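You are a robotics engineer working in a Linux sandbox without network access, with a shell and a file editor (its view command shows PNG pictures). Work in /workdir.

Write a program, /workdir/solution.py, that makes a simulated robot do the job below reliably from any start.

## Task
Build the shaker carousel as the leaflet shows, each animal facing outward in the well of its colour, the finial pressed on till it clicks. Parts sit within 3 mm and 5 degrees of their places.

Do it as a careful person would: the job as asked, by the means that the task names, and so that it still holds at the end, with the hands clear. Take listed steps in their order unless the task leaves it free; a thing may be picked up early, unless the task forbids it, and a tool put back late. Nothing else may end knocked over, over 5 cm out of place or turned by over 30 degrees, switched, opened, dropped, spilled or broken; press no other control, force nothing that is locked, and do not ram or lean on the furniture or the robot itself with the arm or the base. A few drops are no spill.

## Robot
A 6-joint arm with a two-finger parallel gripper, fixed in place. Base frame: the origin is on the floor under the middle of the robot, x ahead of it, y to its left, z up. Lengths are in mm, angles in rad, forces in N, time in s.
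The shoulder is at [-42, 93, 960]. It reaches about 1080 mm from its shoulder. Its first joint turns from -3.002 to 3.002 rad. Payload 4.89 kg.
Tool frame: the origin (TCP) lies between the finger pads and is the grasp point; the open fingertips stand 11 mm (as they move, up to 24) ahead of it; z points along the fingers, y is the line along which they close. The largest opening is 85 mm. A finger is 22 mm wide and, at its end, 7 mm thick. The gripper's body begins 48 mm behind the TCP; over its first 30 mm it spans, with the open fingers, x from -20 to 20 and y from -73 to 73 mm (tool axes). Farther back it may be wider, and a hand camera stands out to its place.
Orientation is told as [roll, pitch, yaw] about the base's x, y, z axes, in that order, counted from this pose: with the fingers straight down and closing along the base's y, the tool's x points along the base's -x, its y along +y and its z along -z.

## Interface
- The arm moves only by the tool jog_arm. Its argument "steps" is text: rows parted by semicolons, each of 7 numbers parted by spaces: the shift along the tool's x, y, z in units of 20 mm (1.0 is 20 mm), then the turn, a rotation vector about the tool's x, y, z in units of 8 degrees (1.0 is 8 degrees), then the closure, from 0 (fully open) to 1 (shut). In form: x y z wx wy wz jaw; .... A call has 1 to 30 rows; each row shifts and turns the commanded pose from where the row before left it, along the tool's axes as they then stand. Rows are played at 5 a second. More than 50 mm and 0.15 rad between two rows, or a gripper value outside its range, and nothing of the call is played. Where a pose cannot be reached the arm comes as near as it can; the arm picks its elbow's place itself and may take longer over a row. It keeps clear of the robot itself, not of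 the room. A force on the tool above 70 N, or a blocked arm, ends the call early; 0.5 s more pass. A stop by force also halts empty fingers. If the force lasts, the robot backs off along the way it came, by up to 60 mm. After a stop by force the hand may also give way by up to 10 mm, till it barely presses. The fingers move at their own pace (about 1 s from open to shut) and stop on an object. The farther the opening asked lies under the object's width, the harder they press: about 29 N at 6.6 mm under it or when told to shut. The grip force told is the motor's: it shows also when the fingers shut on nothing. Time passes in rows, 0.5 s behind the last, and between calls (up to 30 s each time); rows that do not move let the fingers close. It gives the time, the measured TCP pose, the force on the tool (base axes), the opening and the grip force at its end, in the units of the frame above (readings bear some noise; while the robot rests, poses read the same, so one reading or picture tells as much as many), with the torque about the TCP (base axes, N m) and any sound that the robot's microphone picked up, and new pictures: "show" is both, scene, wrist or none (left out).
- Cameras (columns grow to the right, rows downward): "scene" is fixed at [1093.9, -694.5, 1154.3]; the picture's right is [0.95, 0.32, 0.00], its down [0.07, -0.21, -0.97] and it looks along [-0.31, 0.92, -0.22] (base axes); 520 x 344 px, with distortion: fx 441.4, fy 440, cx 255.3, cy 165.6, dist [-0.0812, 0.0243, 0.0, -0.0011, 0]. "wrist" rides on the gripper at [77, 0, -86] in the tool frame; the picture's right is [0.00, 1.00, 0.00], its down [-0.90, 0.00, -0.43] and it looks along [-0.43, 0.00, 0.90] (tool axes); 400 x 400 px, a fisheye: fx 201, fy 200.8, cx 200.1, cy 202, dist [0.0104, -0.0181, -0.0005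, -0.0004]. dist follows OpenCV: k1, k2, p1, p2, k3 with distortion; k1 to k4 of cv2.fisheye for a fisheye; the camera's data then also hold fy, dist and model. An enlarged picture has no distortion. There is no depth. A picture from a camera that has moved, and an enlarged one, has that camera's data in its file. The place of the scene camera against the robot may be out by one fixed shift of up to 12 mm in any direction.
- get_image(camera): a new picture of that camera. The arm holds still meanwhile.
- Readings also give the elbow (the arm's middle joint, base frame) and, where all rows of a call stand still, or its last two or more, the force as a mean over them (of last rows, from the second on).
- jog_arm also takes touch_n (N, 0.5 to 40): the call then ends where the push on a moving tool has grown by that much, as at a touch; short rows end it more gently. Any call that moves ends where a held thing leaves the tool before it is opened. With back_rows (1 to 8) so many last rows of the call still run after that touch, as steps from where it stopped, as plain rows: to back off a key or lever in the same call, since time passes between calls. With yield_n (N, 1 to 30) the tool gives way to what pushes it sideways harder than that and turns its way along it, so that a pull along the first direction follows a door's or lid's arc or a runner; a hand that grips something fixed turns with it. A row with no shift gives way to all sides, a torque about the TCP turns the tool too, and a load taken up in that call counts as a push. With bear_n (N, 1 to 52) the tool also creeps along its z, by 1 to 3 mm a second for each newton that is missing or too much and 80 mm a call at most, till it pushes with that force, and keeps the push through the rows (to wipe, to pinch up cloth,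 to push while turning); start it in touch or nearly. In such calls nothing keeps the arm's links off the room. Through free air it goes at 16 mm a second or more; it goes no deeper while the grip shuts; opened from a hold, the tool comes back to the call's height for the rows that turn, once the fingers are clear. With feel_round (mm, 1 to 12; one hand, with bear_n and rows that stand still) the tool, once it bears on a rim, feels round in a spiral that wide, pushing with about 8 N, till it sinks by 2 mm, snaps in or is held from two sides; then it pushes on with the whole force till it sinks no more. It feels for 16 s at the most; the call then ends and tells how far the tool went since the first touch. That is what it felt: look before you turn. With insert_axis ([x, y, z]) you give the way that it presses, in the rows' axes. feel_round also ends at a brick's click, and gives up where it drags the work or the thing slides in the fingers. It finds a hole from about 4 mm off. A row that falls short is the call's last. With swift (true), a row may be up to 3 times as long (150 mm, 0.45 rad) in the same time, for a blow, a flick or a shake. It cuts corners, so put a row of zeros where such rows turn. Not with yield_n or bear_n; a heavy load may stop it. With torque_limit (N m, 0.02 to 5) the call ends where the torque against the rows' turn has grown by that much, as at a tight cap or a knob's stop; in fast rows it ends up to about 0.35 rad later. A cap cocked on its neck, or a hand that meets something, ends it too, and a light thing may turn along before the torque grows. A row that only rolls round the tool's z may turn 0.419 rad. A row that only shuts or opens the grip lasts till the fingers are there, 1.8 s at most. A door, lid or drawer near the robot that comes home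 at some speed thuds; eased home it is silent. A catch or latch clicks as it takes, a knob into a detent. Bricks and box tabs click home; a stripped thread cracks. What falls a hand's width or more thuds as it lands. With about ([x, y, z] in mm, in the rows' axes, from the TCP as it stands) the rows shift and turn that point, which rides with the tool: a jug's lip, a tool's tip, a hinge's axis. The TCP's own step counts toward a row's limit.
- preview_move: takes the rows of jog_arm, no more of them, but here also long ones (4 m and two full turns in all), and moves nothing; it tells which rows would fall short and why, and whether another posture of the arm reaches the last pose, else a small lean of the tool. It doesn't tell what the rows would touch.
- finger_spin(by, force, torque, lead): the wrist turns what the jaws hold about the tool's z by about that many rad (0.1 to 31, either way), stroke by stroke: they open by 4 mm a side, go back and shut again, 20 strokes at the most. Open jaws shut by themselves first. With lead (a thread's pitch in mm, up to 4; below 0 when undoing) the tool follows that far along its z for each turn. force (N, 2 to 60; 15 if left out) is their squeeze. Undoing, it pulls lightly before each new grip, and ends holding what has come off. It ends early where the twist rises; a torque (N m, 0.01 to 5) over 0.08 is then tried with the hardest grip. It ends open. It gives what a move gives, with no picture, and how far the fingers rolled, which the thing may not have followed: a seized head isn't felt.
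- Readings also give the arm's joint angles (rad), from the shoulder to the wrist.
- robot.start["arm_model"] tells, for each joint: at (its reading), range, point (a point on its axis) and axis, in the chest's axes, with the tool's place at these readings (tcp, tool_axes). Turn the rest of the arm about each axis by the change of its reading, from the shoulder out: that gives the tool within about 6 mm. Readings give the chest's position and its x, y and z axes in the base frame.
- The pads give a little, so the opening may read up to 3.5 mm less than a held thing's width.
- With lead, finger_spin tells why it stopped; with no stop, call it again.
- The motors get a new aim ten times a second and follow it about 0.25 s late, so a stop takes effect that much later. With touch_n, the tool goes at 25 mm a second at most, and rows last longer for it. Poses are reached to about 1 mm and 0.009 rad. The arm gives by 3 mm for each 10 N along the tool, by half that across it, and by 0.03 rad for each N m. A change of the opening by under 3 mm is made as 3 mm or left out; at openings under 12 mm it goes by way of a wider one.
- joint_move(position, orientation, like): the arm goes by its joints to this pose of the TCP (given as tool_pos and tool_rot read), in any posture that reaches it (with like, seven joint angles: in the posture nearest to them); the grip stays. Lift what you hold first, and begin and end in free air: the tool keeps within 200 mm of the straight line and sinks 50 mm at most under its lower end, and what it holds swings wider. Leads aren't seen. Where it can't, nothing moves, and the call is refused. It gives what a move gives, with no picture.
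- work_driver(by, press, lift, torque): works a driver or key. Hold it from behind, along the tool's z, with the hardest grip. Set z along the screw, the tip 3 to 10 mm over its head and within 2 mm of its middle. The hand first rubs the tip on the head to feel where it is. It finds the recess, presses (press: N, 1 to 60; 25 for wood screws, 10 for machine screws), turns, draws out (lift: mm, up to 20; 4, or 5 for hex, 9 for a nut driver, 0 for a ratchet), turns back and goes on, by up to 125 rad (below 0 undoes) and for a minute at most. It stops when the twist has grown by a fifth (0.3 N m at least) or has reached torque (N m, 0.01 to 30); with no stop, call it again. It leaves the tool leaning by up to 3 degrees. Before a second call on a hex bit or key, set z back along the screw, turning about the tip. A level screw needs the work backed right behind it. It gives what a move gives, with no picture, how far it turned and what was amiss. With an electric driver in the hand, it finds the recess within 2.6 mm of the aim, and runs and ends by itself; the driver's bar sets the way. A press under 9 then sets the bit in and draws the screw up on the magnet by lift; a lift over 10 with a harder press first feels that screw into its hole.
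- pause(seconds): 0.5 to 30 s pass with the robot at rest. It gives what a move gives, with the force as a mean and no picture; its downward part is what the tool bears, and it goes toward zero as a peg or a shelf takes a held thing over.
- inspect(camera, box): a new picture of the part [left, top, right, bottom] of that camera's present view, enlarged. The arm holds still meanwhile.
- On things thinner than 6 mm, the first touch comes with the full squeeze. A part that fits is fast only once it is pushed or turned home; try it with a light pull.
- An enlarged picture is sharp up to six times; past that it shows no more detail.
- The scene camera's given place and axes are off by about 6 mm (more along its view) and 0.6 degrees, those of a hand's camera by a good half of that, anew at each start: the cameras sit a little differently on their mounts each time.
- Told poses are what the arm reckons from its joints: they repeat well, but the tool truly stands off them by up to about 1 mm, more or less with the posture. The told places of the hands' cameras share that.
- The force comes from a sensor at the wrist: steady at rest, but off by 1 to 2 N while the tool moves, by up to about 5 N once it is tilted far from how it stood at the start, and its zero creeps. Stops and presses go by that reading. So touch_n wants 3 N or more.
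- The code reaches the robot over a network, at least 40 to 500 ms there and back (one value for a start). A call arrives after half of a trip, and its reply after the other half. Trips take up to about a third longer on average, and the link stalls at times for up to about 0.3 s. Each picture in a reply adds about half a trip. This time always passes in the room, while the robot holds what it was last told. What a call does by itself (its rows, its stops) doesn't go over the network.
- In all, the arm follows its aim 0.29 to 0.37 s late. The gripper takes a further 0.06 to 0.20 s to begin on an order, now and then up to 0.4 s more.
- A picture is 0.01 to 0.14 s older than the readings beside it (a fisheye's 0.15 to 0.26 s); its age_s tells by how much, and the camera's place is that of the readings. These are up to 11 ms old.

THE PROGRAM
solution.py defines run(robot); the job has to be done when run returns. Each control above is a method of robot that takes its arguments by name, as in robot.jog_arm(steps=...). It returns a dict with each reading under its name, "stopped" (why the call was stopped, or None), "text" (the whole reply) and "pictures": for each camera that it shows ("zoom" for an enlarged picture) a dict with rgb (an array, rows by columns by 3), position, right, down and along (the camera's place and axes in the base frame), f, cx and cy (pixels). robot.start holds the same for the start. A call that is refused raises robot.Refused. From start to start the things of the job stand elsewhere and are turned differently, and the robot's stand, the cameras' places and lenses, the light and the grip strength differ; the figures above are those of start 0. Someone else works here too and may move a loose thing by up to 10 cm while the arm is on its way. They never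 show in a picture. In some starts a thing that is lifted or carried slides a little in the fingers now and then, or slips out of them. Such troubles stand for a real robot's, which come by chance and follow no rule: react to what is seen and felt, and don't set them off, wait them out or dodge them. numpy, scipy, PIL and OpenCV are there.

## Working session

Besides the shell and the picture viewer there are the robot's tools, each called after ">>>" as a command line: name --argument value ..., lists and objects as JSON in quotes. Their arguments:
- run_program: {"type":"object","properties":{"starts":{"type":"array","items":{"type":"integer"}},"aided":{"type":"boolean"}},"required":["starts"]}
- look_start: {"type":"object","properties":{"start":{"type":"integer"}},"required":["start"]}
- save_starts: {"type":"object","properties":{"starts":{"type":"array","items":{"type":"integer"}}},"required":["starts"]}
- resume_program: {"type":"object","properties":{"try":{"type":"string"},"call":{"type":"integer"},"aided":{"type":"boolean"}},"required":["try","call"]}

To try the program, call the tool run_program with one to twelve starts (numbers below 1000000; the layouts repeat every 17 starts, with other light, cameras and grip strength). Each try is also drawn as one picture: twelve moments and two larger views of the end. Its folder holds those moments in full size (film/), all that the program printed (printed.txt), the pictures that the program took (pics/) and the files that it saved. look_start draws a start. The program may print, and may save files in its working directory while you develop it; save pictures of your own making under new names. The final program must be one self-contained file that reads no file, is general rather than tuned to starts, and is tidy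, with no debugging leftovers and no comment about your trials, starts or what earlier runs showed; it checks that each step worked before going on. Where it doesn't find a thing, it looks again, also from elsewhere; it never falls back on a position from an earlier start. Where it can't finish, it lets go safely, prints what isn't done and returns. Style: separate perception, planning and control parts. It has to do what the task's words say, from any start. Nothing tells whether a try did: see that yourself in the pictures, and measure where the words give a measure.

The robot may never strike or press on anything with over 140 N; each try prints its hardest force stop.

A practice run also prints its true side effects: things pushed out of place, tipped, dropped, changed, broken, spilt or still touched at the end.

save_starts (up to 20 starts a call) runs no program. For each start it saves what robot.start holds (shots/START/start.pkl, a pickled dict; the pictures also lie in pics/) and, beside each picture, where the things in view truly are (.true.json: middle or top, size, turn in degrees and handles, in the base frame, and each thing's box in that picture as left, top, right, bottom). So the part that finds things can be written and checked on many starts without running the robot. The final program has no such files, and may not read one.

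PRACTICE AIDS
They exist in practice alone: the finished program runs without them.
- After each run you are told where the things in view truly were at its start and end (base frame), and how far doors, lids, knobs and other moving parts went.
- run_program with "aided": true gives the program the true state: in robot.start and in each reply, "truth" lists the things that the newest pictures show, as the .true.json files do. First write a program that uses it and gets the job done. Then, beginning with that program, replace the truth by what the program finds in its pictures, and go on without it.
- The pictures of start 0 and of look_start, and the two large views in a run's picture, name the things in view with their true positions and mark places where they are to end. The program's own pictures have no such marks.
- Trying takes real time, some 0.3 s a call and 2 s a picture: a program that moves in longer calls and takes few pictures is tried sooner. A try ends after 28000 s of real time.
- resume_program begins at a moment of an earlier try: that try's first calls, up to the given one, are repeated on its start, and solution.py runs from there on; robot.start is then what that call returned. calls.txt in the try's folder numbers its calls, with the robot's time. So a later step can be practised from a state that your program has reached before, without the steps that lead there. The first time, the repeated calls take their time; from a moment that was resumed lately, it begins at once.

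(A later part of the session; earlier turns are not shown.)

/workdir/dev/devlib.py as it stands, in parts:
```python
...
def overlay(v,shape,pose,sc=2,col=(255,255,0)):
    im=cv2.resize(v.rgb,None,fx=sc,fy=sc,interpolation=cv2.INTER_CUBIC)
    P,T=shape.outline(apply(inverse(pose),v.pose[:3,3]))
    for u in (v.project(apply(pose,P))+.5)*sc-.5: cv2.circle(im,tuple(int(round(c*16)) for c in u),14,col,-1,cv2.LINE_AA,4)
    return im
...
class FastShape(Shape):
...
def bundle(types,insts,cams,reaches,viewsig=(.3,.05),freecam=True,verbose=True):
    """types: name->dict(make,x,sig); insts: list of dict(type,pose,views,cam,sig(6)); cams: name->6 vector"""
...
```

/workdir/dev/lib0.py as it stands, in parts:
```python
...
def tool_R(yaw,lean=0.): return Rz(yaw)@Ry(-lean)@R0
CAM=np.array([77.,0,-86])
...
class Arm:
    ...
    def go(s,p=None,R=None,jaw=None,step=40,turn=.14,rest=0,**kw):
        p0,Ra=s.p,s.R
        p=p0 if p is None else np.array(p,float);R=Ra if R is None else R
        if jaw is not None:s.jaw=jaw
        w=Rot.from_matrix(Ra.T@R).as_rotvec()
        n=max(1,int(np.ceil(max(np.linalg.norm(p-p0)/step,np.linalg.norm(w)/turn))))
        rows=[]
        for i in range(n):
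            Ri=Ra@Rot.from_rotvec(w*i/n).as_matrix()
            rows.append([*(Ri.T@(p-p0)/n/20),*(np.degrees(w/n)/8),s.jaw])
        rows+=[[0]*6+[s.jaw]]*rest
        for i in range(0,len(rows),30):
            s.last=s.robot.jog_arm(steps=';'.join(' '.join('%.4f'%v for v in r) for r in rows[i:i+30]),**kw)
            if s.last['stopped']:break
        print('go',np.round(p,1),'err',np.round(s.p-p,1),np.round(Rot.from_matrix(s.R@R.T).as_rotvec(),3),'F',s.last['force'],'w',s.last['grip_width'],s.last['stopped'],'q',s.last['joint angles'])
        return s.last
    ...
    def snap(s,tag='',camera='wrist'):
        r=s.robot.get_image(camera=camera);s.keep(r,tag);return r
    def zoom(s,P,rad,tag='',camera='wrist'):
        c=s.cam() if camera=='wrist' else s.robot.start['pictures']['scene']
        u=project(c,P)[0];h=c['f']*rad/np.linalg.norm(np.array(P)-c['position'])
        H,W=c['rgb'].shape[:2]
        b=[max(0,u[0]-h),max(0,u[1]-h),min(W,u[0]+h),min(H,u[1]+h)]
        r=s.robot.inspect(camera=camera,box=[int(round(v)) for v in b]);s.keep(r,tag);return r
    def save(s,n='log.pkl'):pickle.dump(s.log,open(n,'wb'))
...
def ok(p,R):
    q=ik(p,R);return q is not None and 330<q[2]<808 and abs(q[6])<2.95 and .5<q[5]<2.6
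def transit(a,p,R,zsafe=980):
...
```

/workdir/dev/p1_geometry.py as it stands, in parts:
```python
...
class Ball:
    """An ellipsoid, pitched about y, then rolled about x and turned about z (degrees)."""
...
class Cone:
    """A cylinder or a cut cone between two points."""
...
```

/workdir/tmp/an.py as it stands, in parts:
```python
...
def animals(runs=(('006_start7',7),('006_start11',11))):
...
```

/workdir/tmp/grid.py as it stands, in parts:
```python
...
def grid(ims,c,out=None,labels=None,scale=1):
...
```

View /workdir/tmp/a.png

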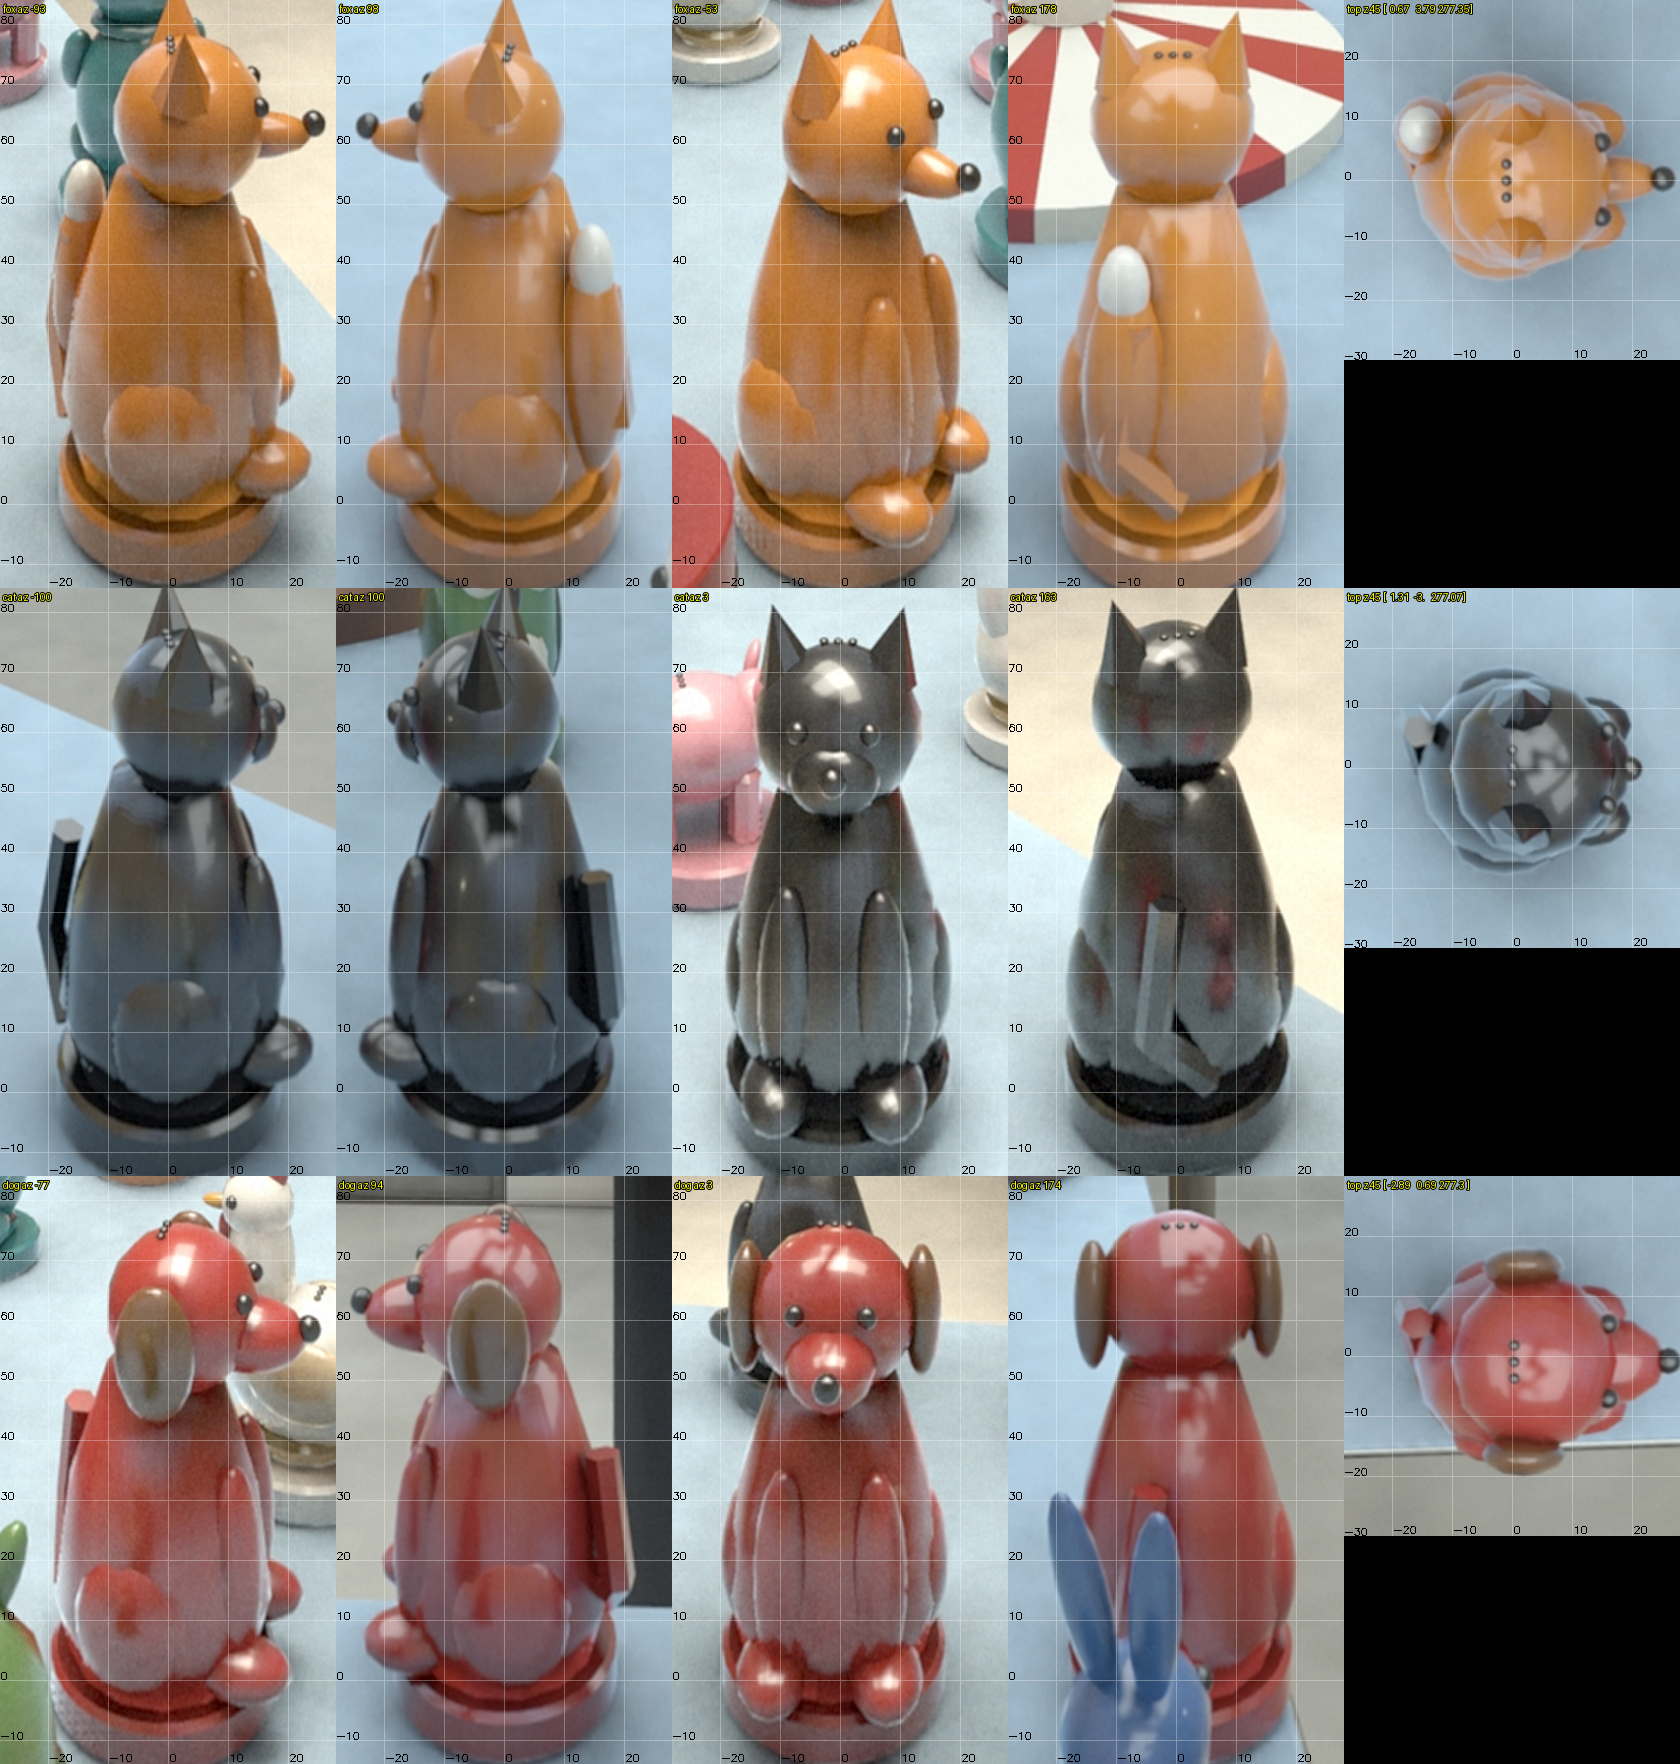

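View /workdir/tmp/b.png

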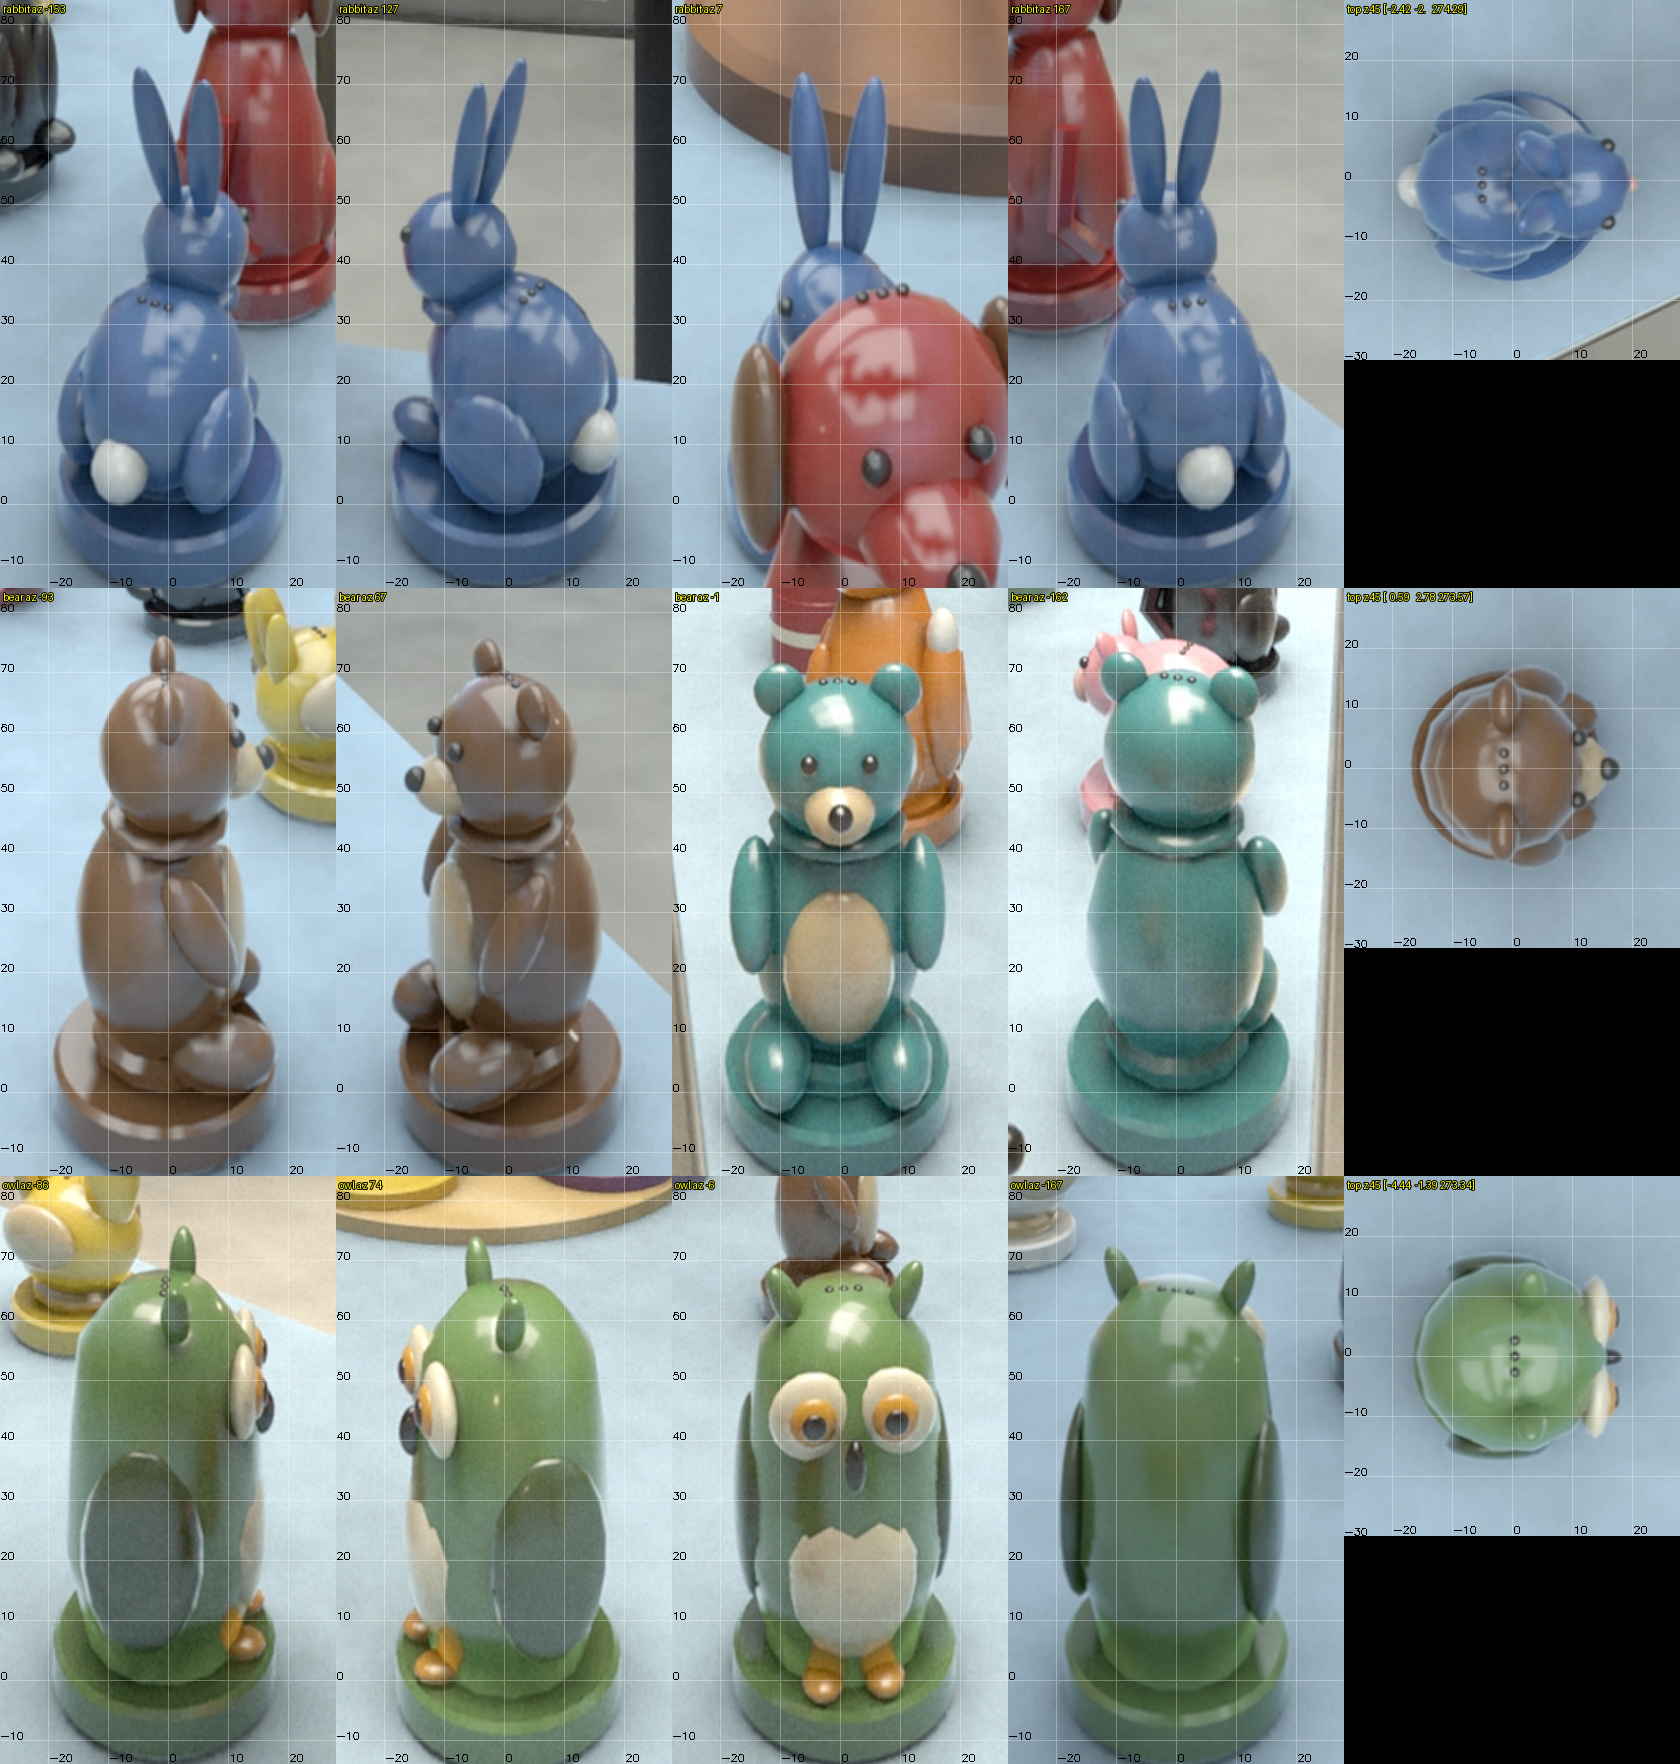

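```bash
cd /workdir; cat > dev/animals0.txt <<'E'
hen
ball -1.5 0 22 17.5 14.5 14.5 0
balls -1 13.5 25 12.5 2.8 8.5 0 0
ball 9 0 41 7 7 13 0
ball 10 0 54 7.5 7 6.8 0
ball 19 0 56 3 1.5 1.5 0
ball 17 0 49.5 1.3 1.3 3 0
ball 6 0 63 2.3 1.4 3.3 0
ball 10 0 64 2.3 1.4 3.3 0
ball 14 0 63 2.3 1.4 3.3 0
balls 13.5 5.7 57 1.4 1.4 1.4 0 0
ball -16.5 0 38 3.5 2.2 10 -10
balls -16 5.5 38 3.5 2.2 10 -10 -15
holes -3.5 37
pig
ball -3.5 0 27.5 16.5 12.5 12.5 0
ball 10.5 0 31 7.5 9 9 0
ball 17.3 0 30 2 5 3.7 0
balls 15.3 4.3 36 1.3 1.3 1.3 0 0
balls 9.5 6.5 41.5 1.8 3 3.8 0 -20
cones 8 6.5 6 3.2 8 6.5 21 3.2
cones -11.5 6.5 6 3.2 -11.5 6.5 21 3.2
ball -21.3 0 30.5 2.6 0.8 2.6 0
holes -7.5 39.8
fox
ball 0 0 22 17.5 16.5 17 0
cone 0 0 25 17 0.5 0 52 8.5
ball 3 0 63 12 13 12 0
ball 16 0 62 8.5 4 3.5 0
ball 24 0 63 1.9 1.9 1.9 0
balls 15 6 68.5 1.5 1.5 1.5 0 0
cones 1 9 70 4.5 1 10 82 0.4
balls 14.5 7 27 4 3.5 16 0 0
balls 16.5 9 11 6.5 5 4.3 0 0
balls -1 13 18 10 5.8 10 0 0
ball! -15 8.5 29 4.7 4.7 19 0
ball! -15 8.5 46 3.8 3.8 6 0
holes -1 75
cat
ball 0 0 22 17.5 16.5 17 0
cone 0 0 25 17 0.5 0 52 8.5
ball 3 0 63 12 13 12 0
ball 14.5 0 60.5 4 7.5 4.8 0
ball 18.5 0 63 1.9 1.9 1.9 0
balls 15 6 68.5 1.5 1.5 1.5 0 0
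cones 1 9 70 4.5 1 10 82 0.4
balls 14.5 7 27 4 3.5 16 0 0
balls 16.5 9 11 6.5 5 4.3 0 0
balls -1 13 18 10 5.8 10 0 0
cone -17 9 21 2.4 -15 6 40 2.4
holes -1 75
dog
ball 0 0 22 17.5 16.5 17 0
cone 0 0 25 17 0.5 0 52 8.5
ball 3 0 63 12 13 12 0
ball 15.5 0 61 8.5 7 5.3 0
ball 24.3 0 63 1.9 1.9 1.9 0
balls 15 6 68.5 1.5 1.5 1.5 0 0
balls 1.5 14.8 62.5 6.5 2.8 10 0 0
balls 14.5 7 27 4 3.5 16 0 0
balls 16.5 9 11 6.5 5 4.3 0 0
balls -1 13 18 10 5.8 10 0 0
cone -17 9 21 2.4 -15 6 40 2.4
holes -1 75
rabbit
ball -2.5 0 20.5 15 13.5 14.5 0
ball 5 0 25 8 9.5 11 0
ball 9.5 0 41 9.5 8.3 8 0
ball 19.3 0 41 1.2 1.2 1.2 0
balls 15 6.5 44.5 1.3 1.3 1.3 0 0
balls 5.5 5.3 59 3.3 2.8 12.5 -8 -6
balls -3 12 16 10.5 4.3 8.5 0 0
balls 10.5 6.5 10 6 3.8 3.3 0 0
ball -17 0 16.5 4 4.4 4.4 0
holes -5 35
bear
ball -1.5 0 28 13.5 14 20 0
cone -1.5 0 6 10.5 -1.5 0 14 11.5
cone -1 0 42.5 10.5 -1 0 45 10.5
ball 0 0 57 11.5 12.7 12 0
ball 11.5 0 54.5 5 5.8 4.3 0
ball 15.5 0 56 2.2 2.2 2.2 0
balls 10.5 5 61.5 1.4 1.4 1.4 0 0
balls -1 10 68 2.3 4.2 4.2 0 0
balls 5.5 14 35 4.2 3.7 11 -28 0
balls 9 9.5 12 8.5 5.5 5 0 0
ball 9 0 27 4 9 12.5 0
holes -1.5 69
owl
cone 0 0 9 13 0 0 20 16.5
cone 0 0 20 16.5 0 0 50 15.3
ball 0 0 50 15.3 15.3 15.5 0
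balls 2.5 11.5 66 2 2.4 5 0 -20
balls 14 7.5 52 2 6.2 6.2 0 0
balls 15.5 7 52 1.5 3.5 3.5 0 0
ball 16 0 45 1.6 1.6 3.5 0
balls -3.5 15 31.5 10 3.2 16 0 0
balls 13.5 5 9 4 3 2.5 0 0
holes 0 65.5
E
cat > dev/fitan.py <<'E'
sys_argv=__import__('sys').argv
exec(open('/workdir/tmp/an.py').read().split("if __name__")[0])
def parse(fn):
    M={}
    for l in open(fn):
        w=l.split()
        if len(w)==1:cur=M[w[0]]=[]
        elif w:cur.append((w[0],[float(x) for x in w[1:]]))
    return M
def build(rows,base=(18.5,6.5)):
    S=[Cone(0,0,0,base[0],0,0,base[1],base[0])]
    for k,v in rows:
        if k in('ball','ball!'):S.append(Ball(*v))
        if k=='balls':S+=[Ball(*v),Ball(*(np.array(v)*[1,-1,1,1,1,1,1,-1]))]
        if k=='cone':S.append(Cone(*v))
        if k=='cones':S+=[Cone(*v),Cone(*(np.array(v)*[1,-1,1,1,1,-1,1,1]))]
        if k=='holes':S+=[Ball(v[0],y,v[1],.9,.9,.9) for y in(-2.4,0,2.4)]
    return FastShape(S)
def mktype(rows,f=1):
    x=[18.5,6.5];sig=[.1,.3]
    for k,v in rows:
        x+=v
        if k[:4]=='ball':
            s=[1.5,0 if k=='ball' else 1.5,1.5]+[min(1.2,.2*r) for r in v[3:6]]+[6 if max(v[3:6])>1.3*min(v[3:6]) else 0]*(len(v)-6)
        elif k[:4]=='cone': s=[1,1 if v[1] else 0,1,.2*min(v[3],5)]*1+[1,1 if v[5] else 0,1,.2*min(v[7],5)]
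        else: s=[1.5,1.5]
        sig+=s
    def unpack(x):
        i=2;R=[]
        for k,v in rows:R.append((k,list(x[i:i+len(v)])));i+=len(v)
        return R
    return dict(make=lambda x:build(unpack(x),x[:2]),x=x,sig=np.maximum(np.array(sig)*f,1e-4),unpack=unpack)
def dump(types,fn):
    with open(fn,'w') as f:
        for n,t in types.items():
            f.write(n+'\n')
            for k,v in t['unpack'](t['x']):f.write(k+' '+' '.join('%g'%(round(a,1)+0) for a in v)+'\n')
if __name__=='__main__':
    M=parse('/workdir/dev/animals0.txt');A=animals();types={}
    for n,rows in M.items():
        t=types[n]=mktype(rows)
        for I in A[n]:I['sig']=[1,1,.05,.001,.001,.5]
        bundle({n:t},A[n],dict(cams),[2,2,1.5,1.5,1.2,1,1,.8,.7,.6,.5,.5],viewsig=(.25,.03),freecam=False,verbose=False)
        print(n,t['x'][:2],[I['d'] for I in A[n]],flush=True)
    dump(types,'/workdir/dev/animals1.txt')
    ims=[]
    for n,t in types.items():
        L=[(v,I) for I in A[n] for v in I['views']]
        for j in np.linspace(0,len(L)-1,6).astype(int):
            v,I=L[j];ims.append(overlay(v,t['make'](t['x']),I['fit'],1.2)[30:450,120:360])
    grid(ims[:24],8,'/workdir/tmp/a.png');grid(ims[24:],8,'/workdir/tmp/b.png')
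E
time python3 dev/fitan.py
```

```text
hen [18.38  6.76] [array([-0.23, -0.05,  0.05,  0.  ,  0.  ,  0.1 ]), array([-0.27, -0.75,  0.01, -0.  , -0.  ,  0.39])]
pig [18.5   6.82] [array([-0.49, -1.31,  0.  , -0.  ,  0.  , -0.11])]
fox [18.41  6.78] [array([-0.46,  0.66, -0.  ,  0.  ,  0.  ,  0.12]), array([ 0.07, -0.98,  0.04, -0.  ,  0.  ,  0.43])]
cat [18.4   6.82] [array([-0.02,  0.15,  0.01, -0.  , -0.  , -0.4 ]), array([-0.14, -0.16,  0.03, -0.  , -0.  ,  0.17])]
dog [18.41  6.83] [array([-0.57,  0.03,  0.04, -0.  ,  0.  ,  0.3 ]), array([ 0.32, -0.74,  0.  , -0.  , -0.  ,  0.26])]
rabbit [18.45  6.84] [array([-0.56, -0.17,  0.02,  0.  ,  0.  ,  0.5 ])]
bear [18.42  6.79] [array([-0.79,  0.14,  0.03,  0.  ,  0.  , -0.77]), array([ 0.06, -0.83,  0.03, -0.  ,  0.  ,  0.33])]
owl [18.39  6.75] [array([ 0.03, -0.  ,  0.05, -0.  ,  0.  ,  0.07]), array([ 0.42, -0.93,  0.01, -0.  , -0.  ,  0.32])]
real	1m58.288s
user	3m36.988s
sys	0m0.296s
```

View /workdir/tmp/a.png

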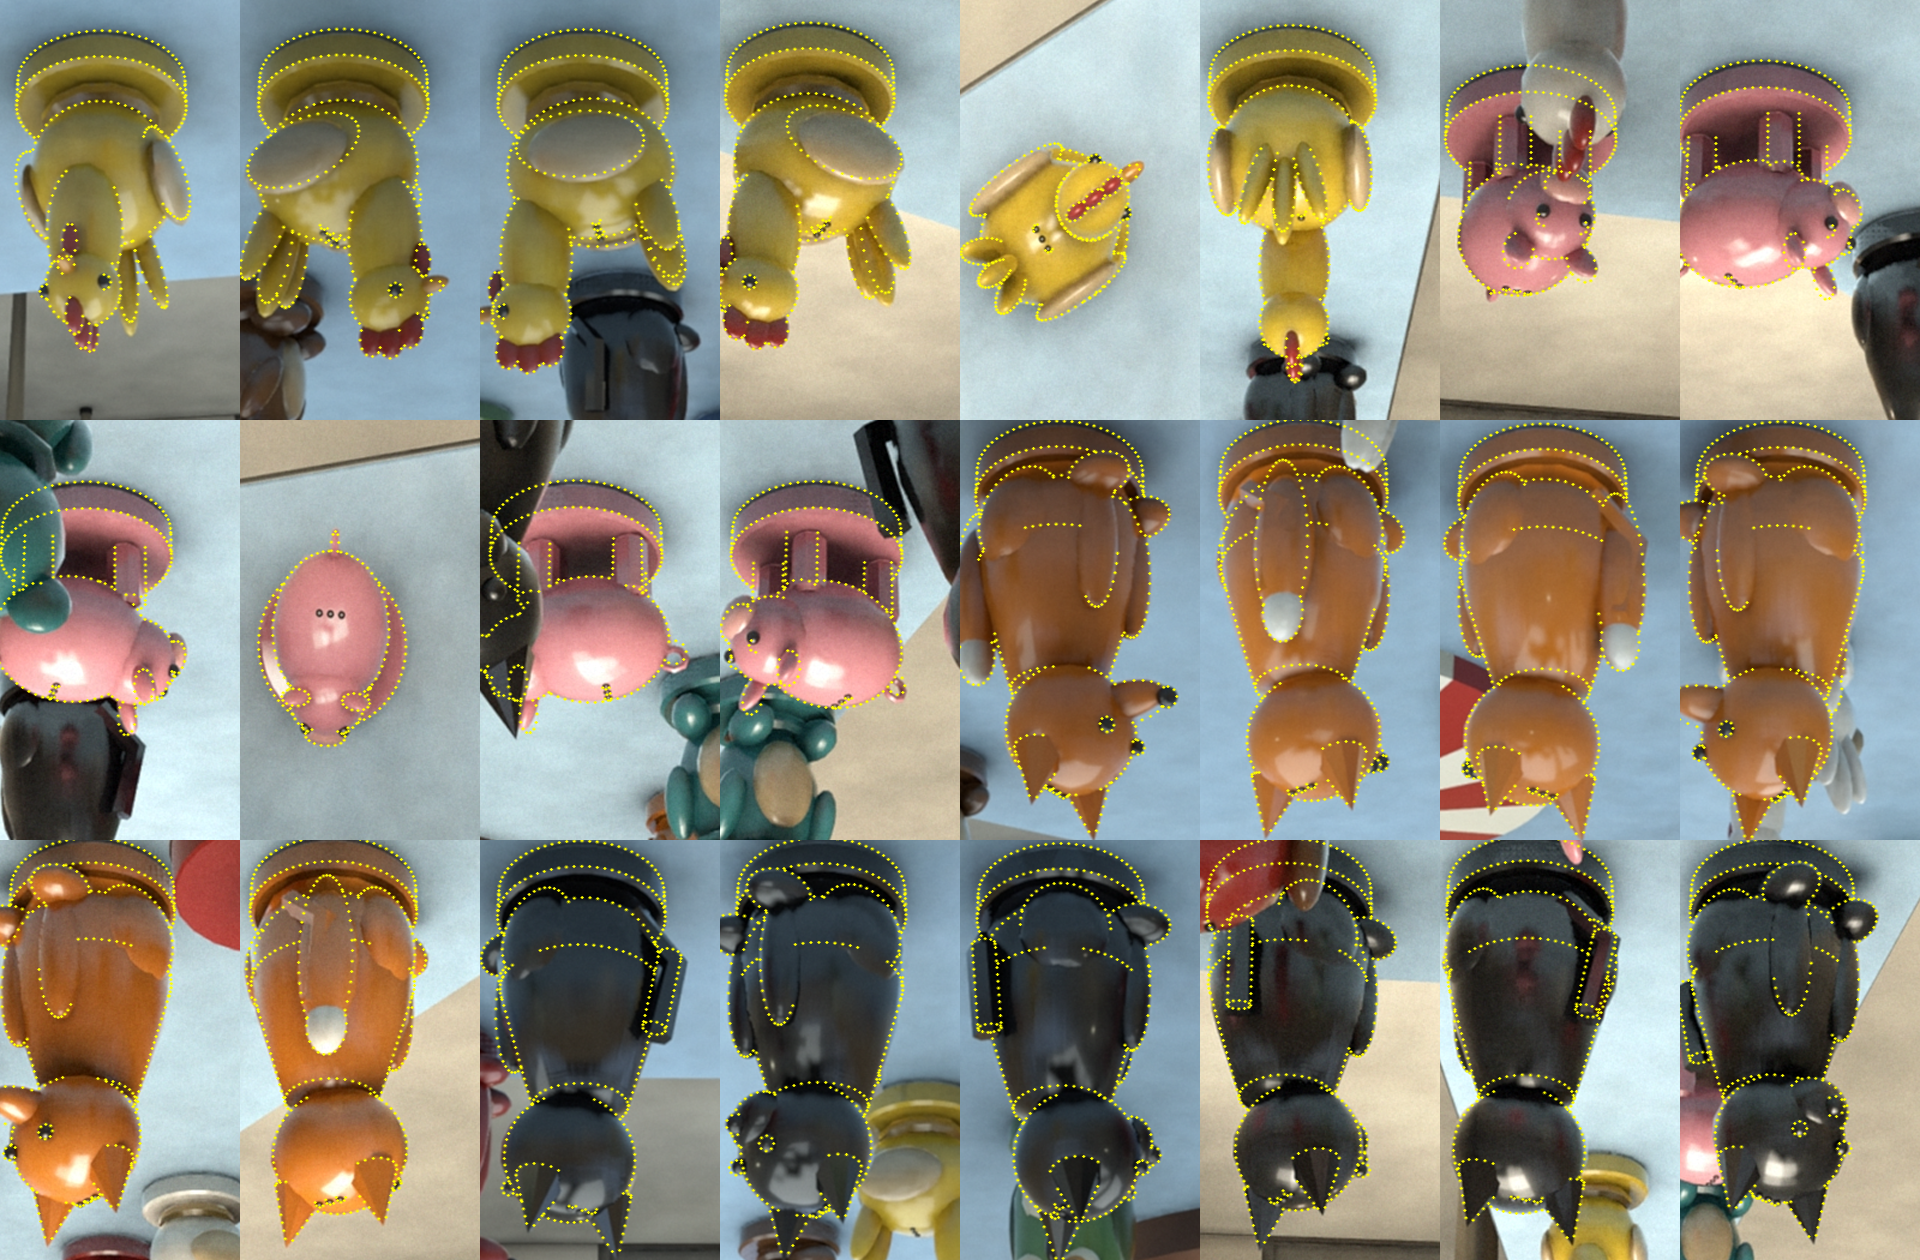

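View /workdir/tmp/b.png

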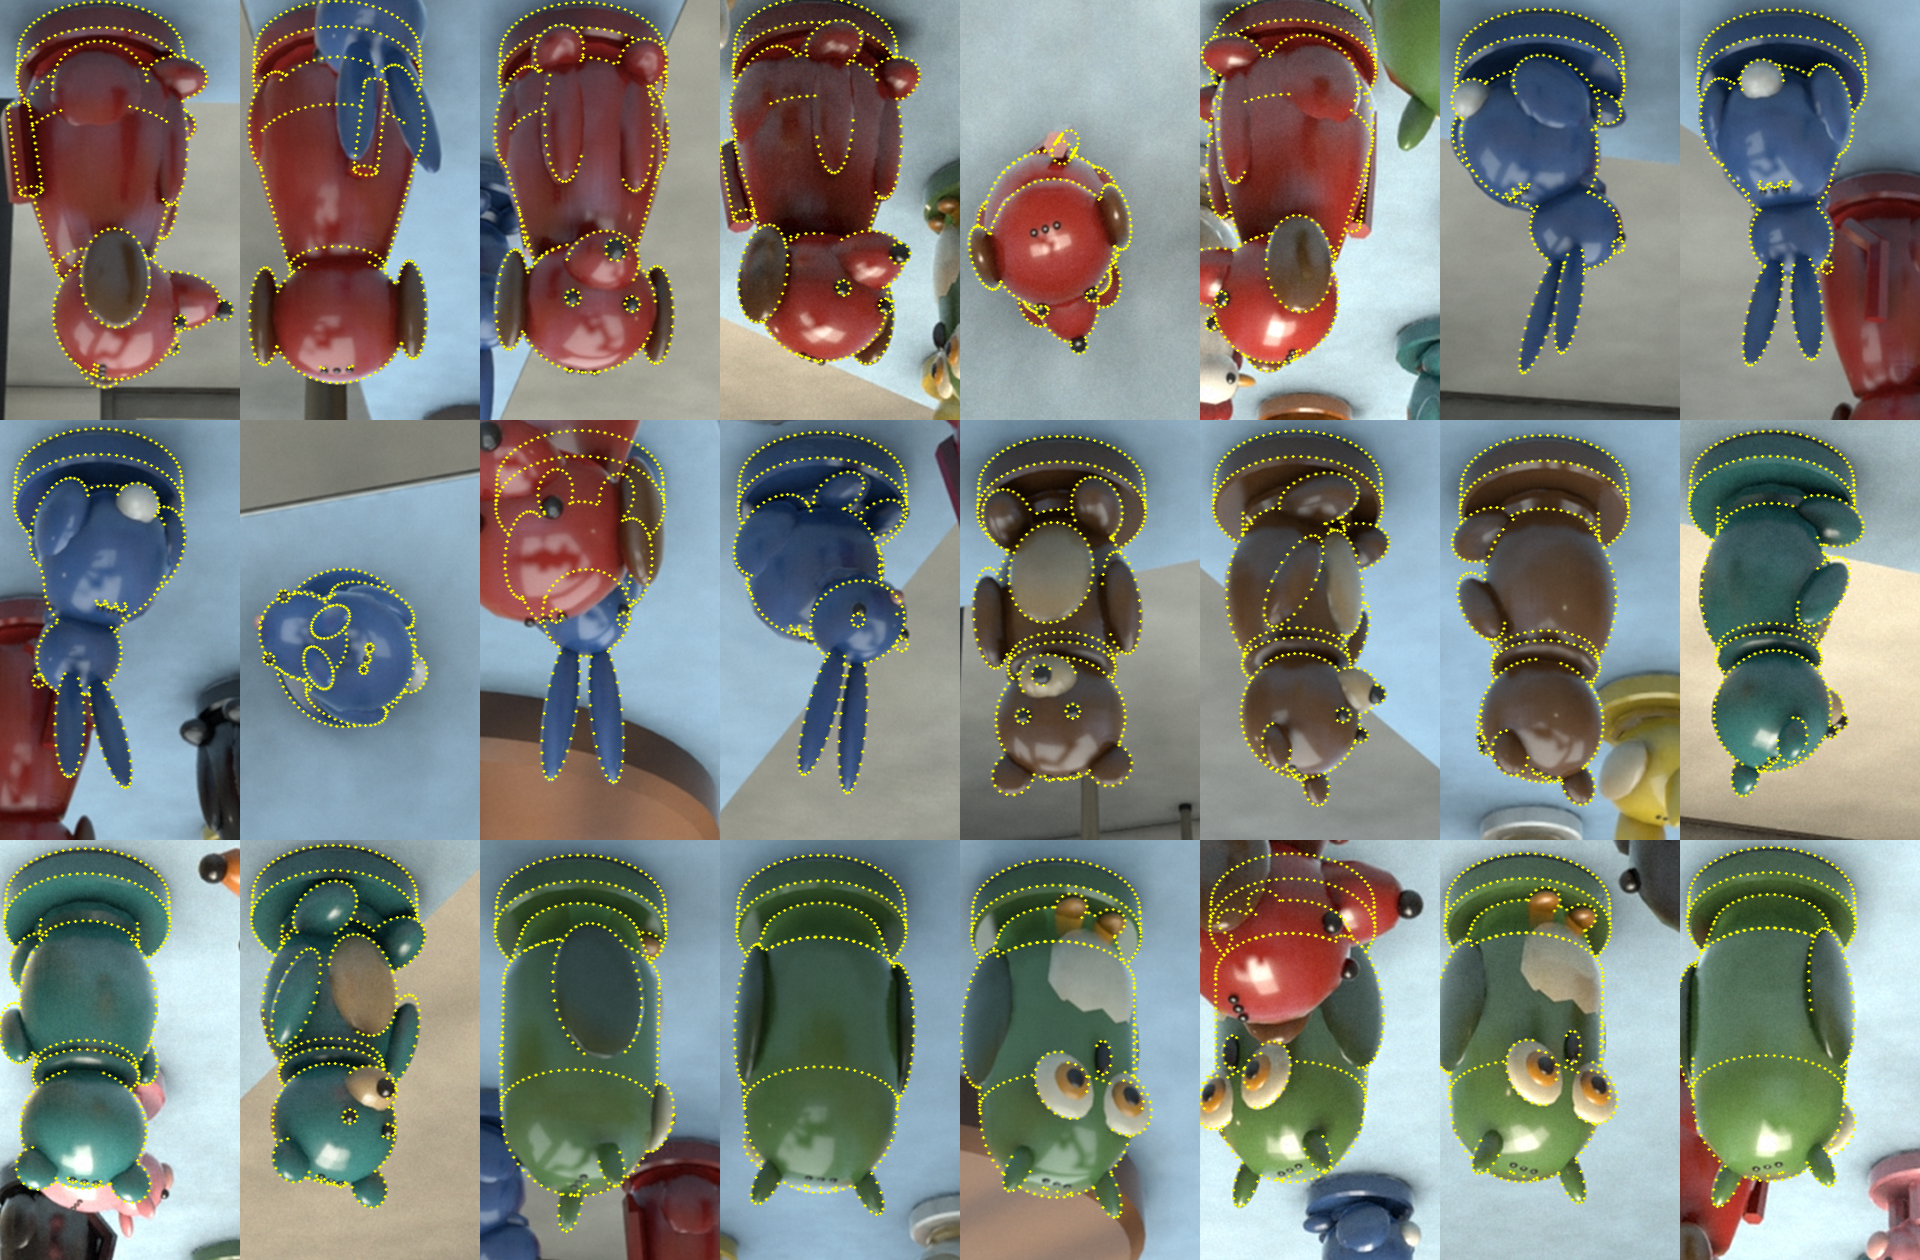

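```bash
cd /workdir; sed -i "s/^        print('go'/        if s.last['stopped']:print('go'/" dev/lib0.py
cat dev/lib0.py - > solution.py <<'E'
def run(robot):
    a=Arm(robot);T=robot.start['truth']
    s=robot.start['pictures']['scene'];c=s['position']+s['along']*(830-s['position'][2])/s['along'][2]
    b0=np.arctan2(c[1],c[0]-60);print('b0',np.degrees(b0))
    for k,d in enumerate(range(-48,49,16)):
        b=b0+np.radians(d);r=(670,810)[k%2]
        a.go([60+r*np.cos(b),r*np.sin(b),1070],tool_R(b),rest=1);a.snap('survey')
    c=np.array([t for t in T if 'foot' in t['name']][0]['centre'])*[1,1,0]+[0,0,760];b=np.arctan2(c[1],c[0]-60)
    for y,l,dist,off in((2.4,-.1,330,0),(1.4,.45,270,.1),(0,.5,260,.1),(0,-.3,380,0),(0,0,250,.3),(-1.5,.45,270,.1),(-2.6,-.1,330,0)):
        R=tool_R(b+y,l);t=.445-off;cam=c-dist*(R@[-np.sin(t),0,np.cos(t)]);p=cam-R@CAM
        if ok(p,R): transit(a,p,R);a.zoom(c,115,'foot')
        else: print('skip',y,l)
    a.save()
E
```

```text
(no output)
```

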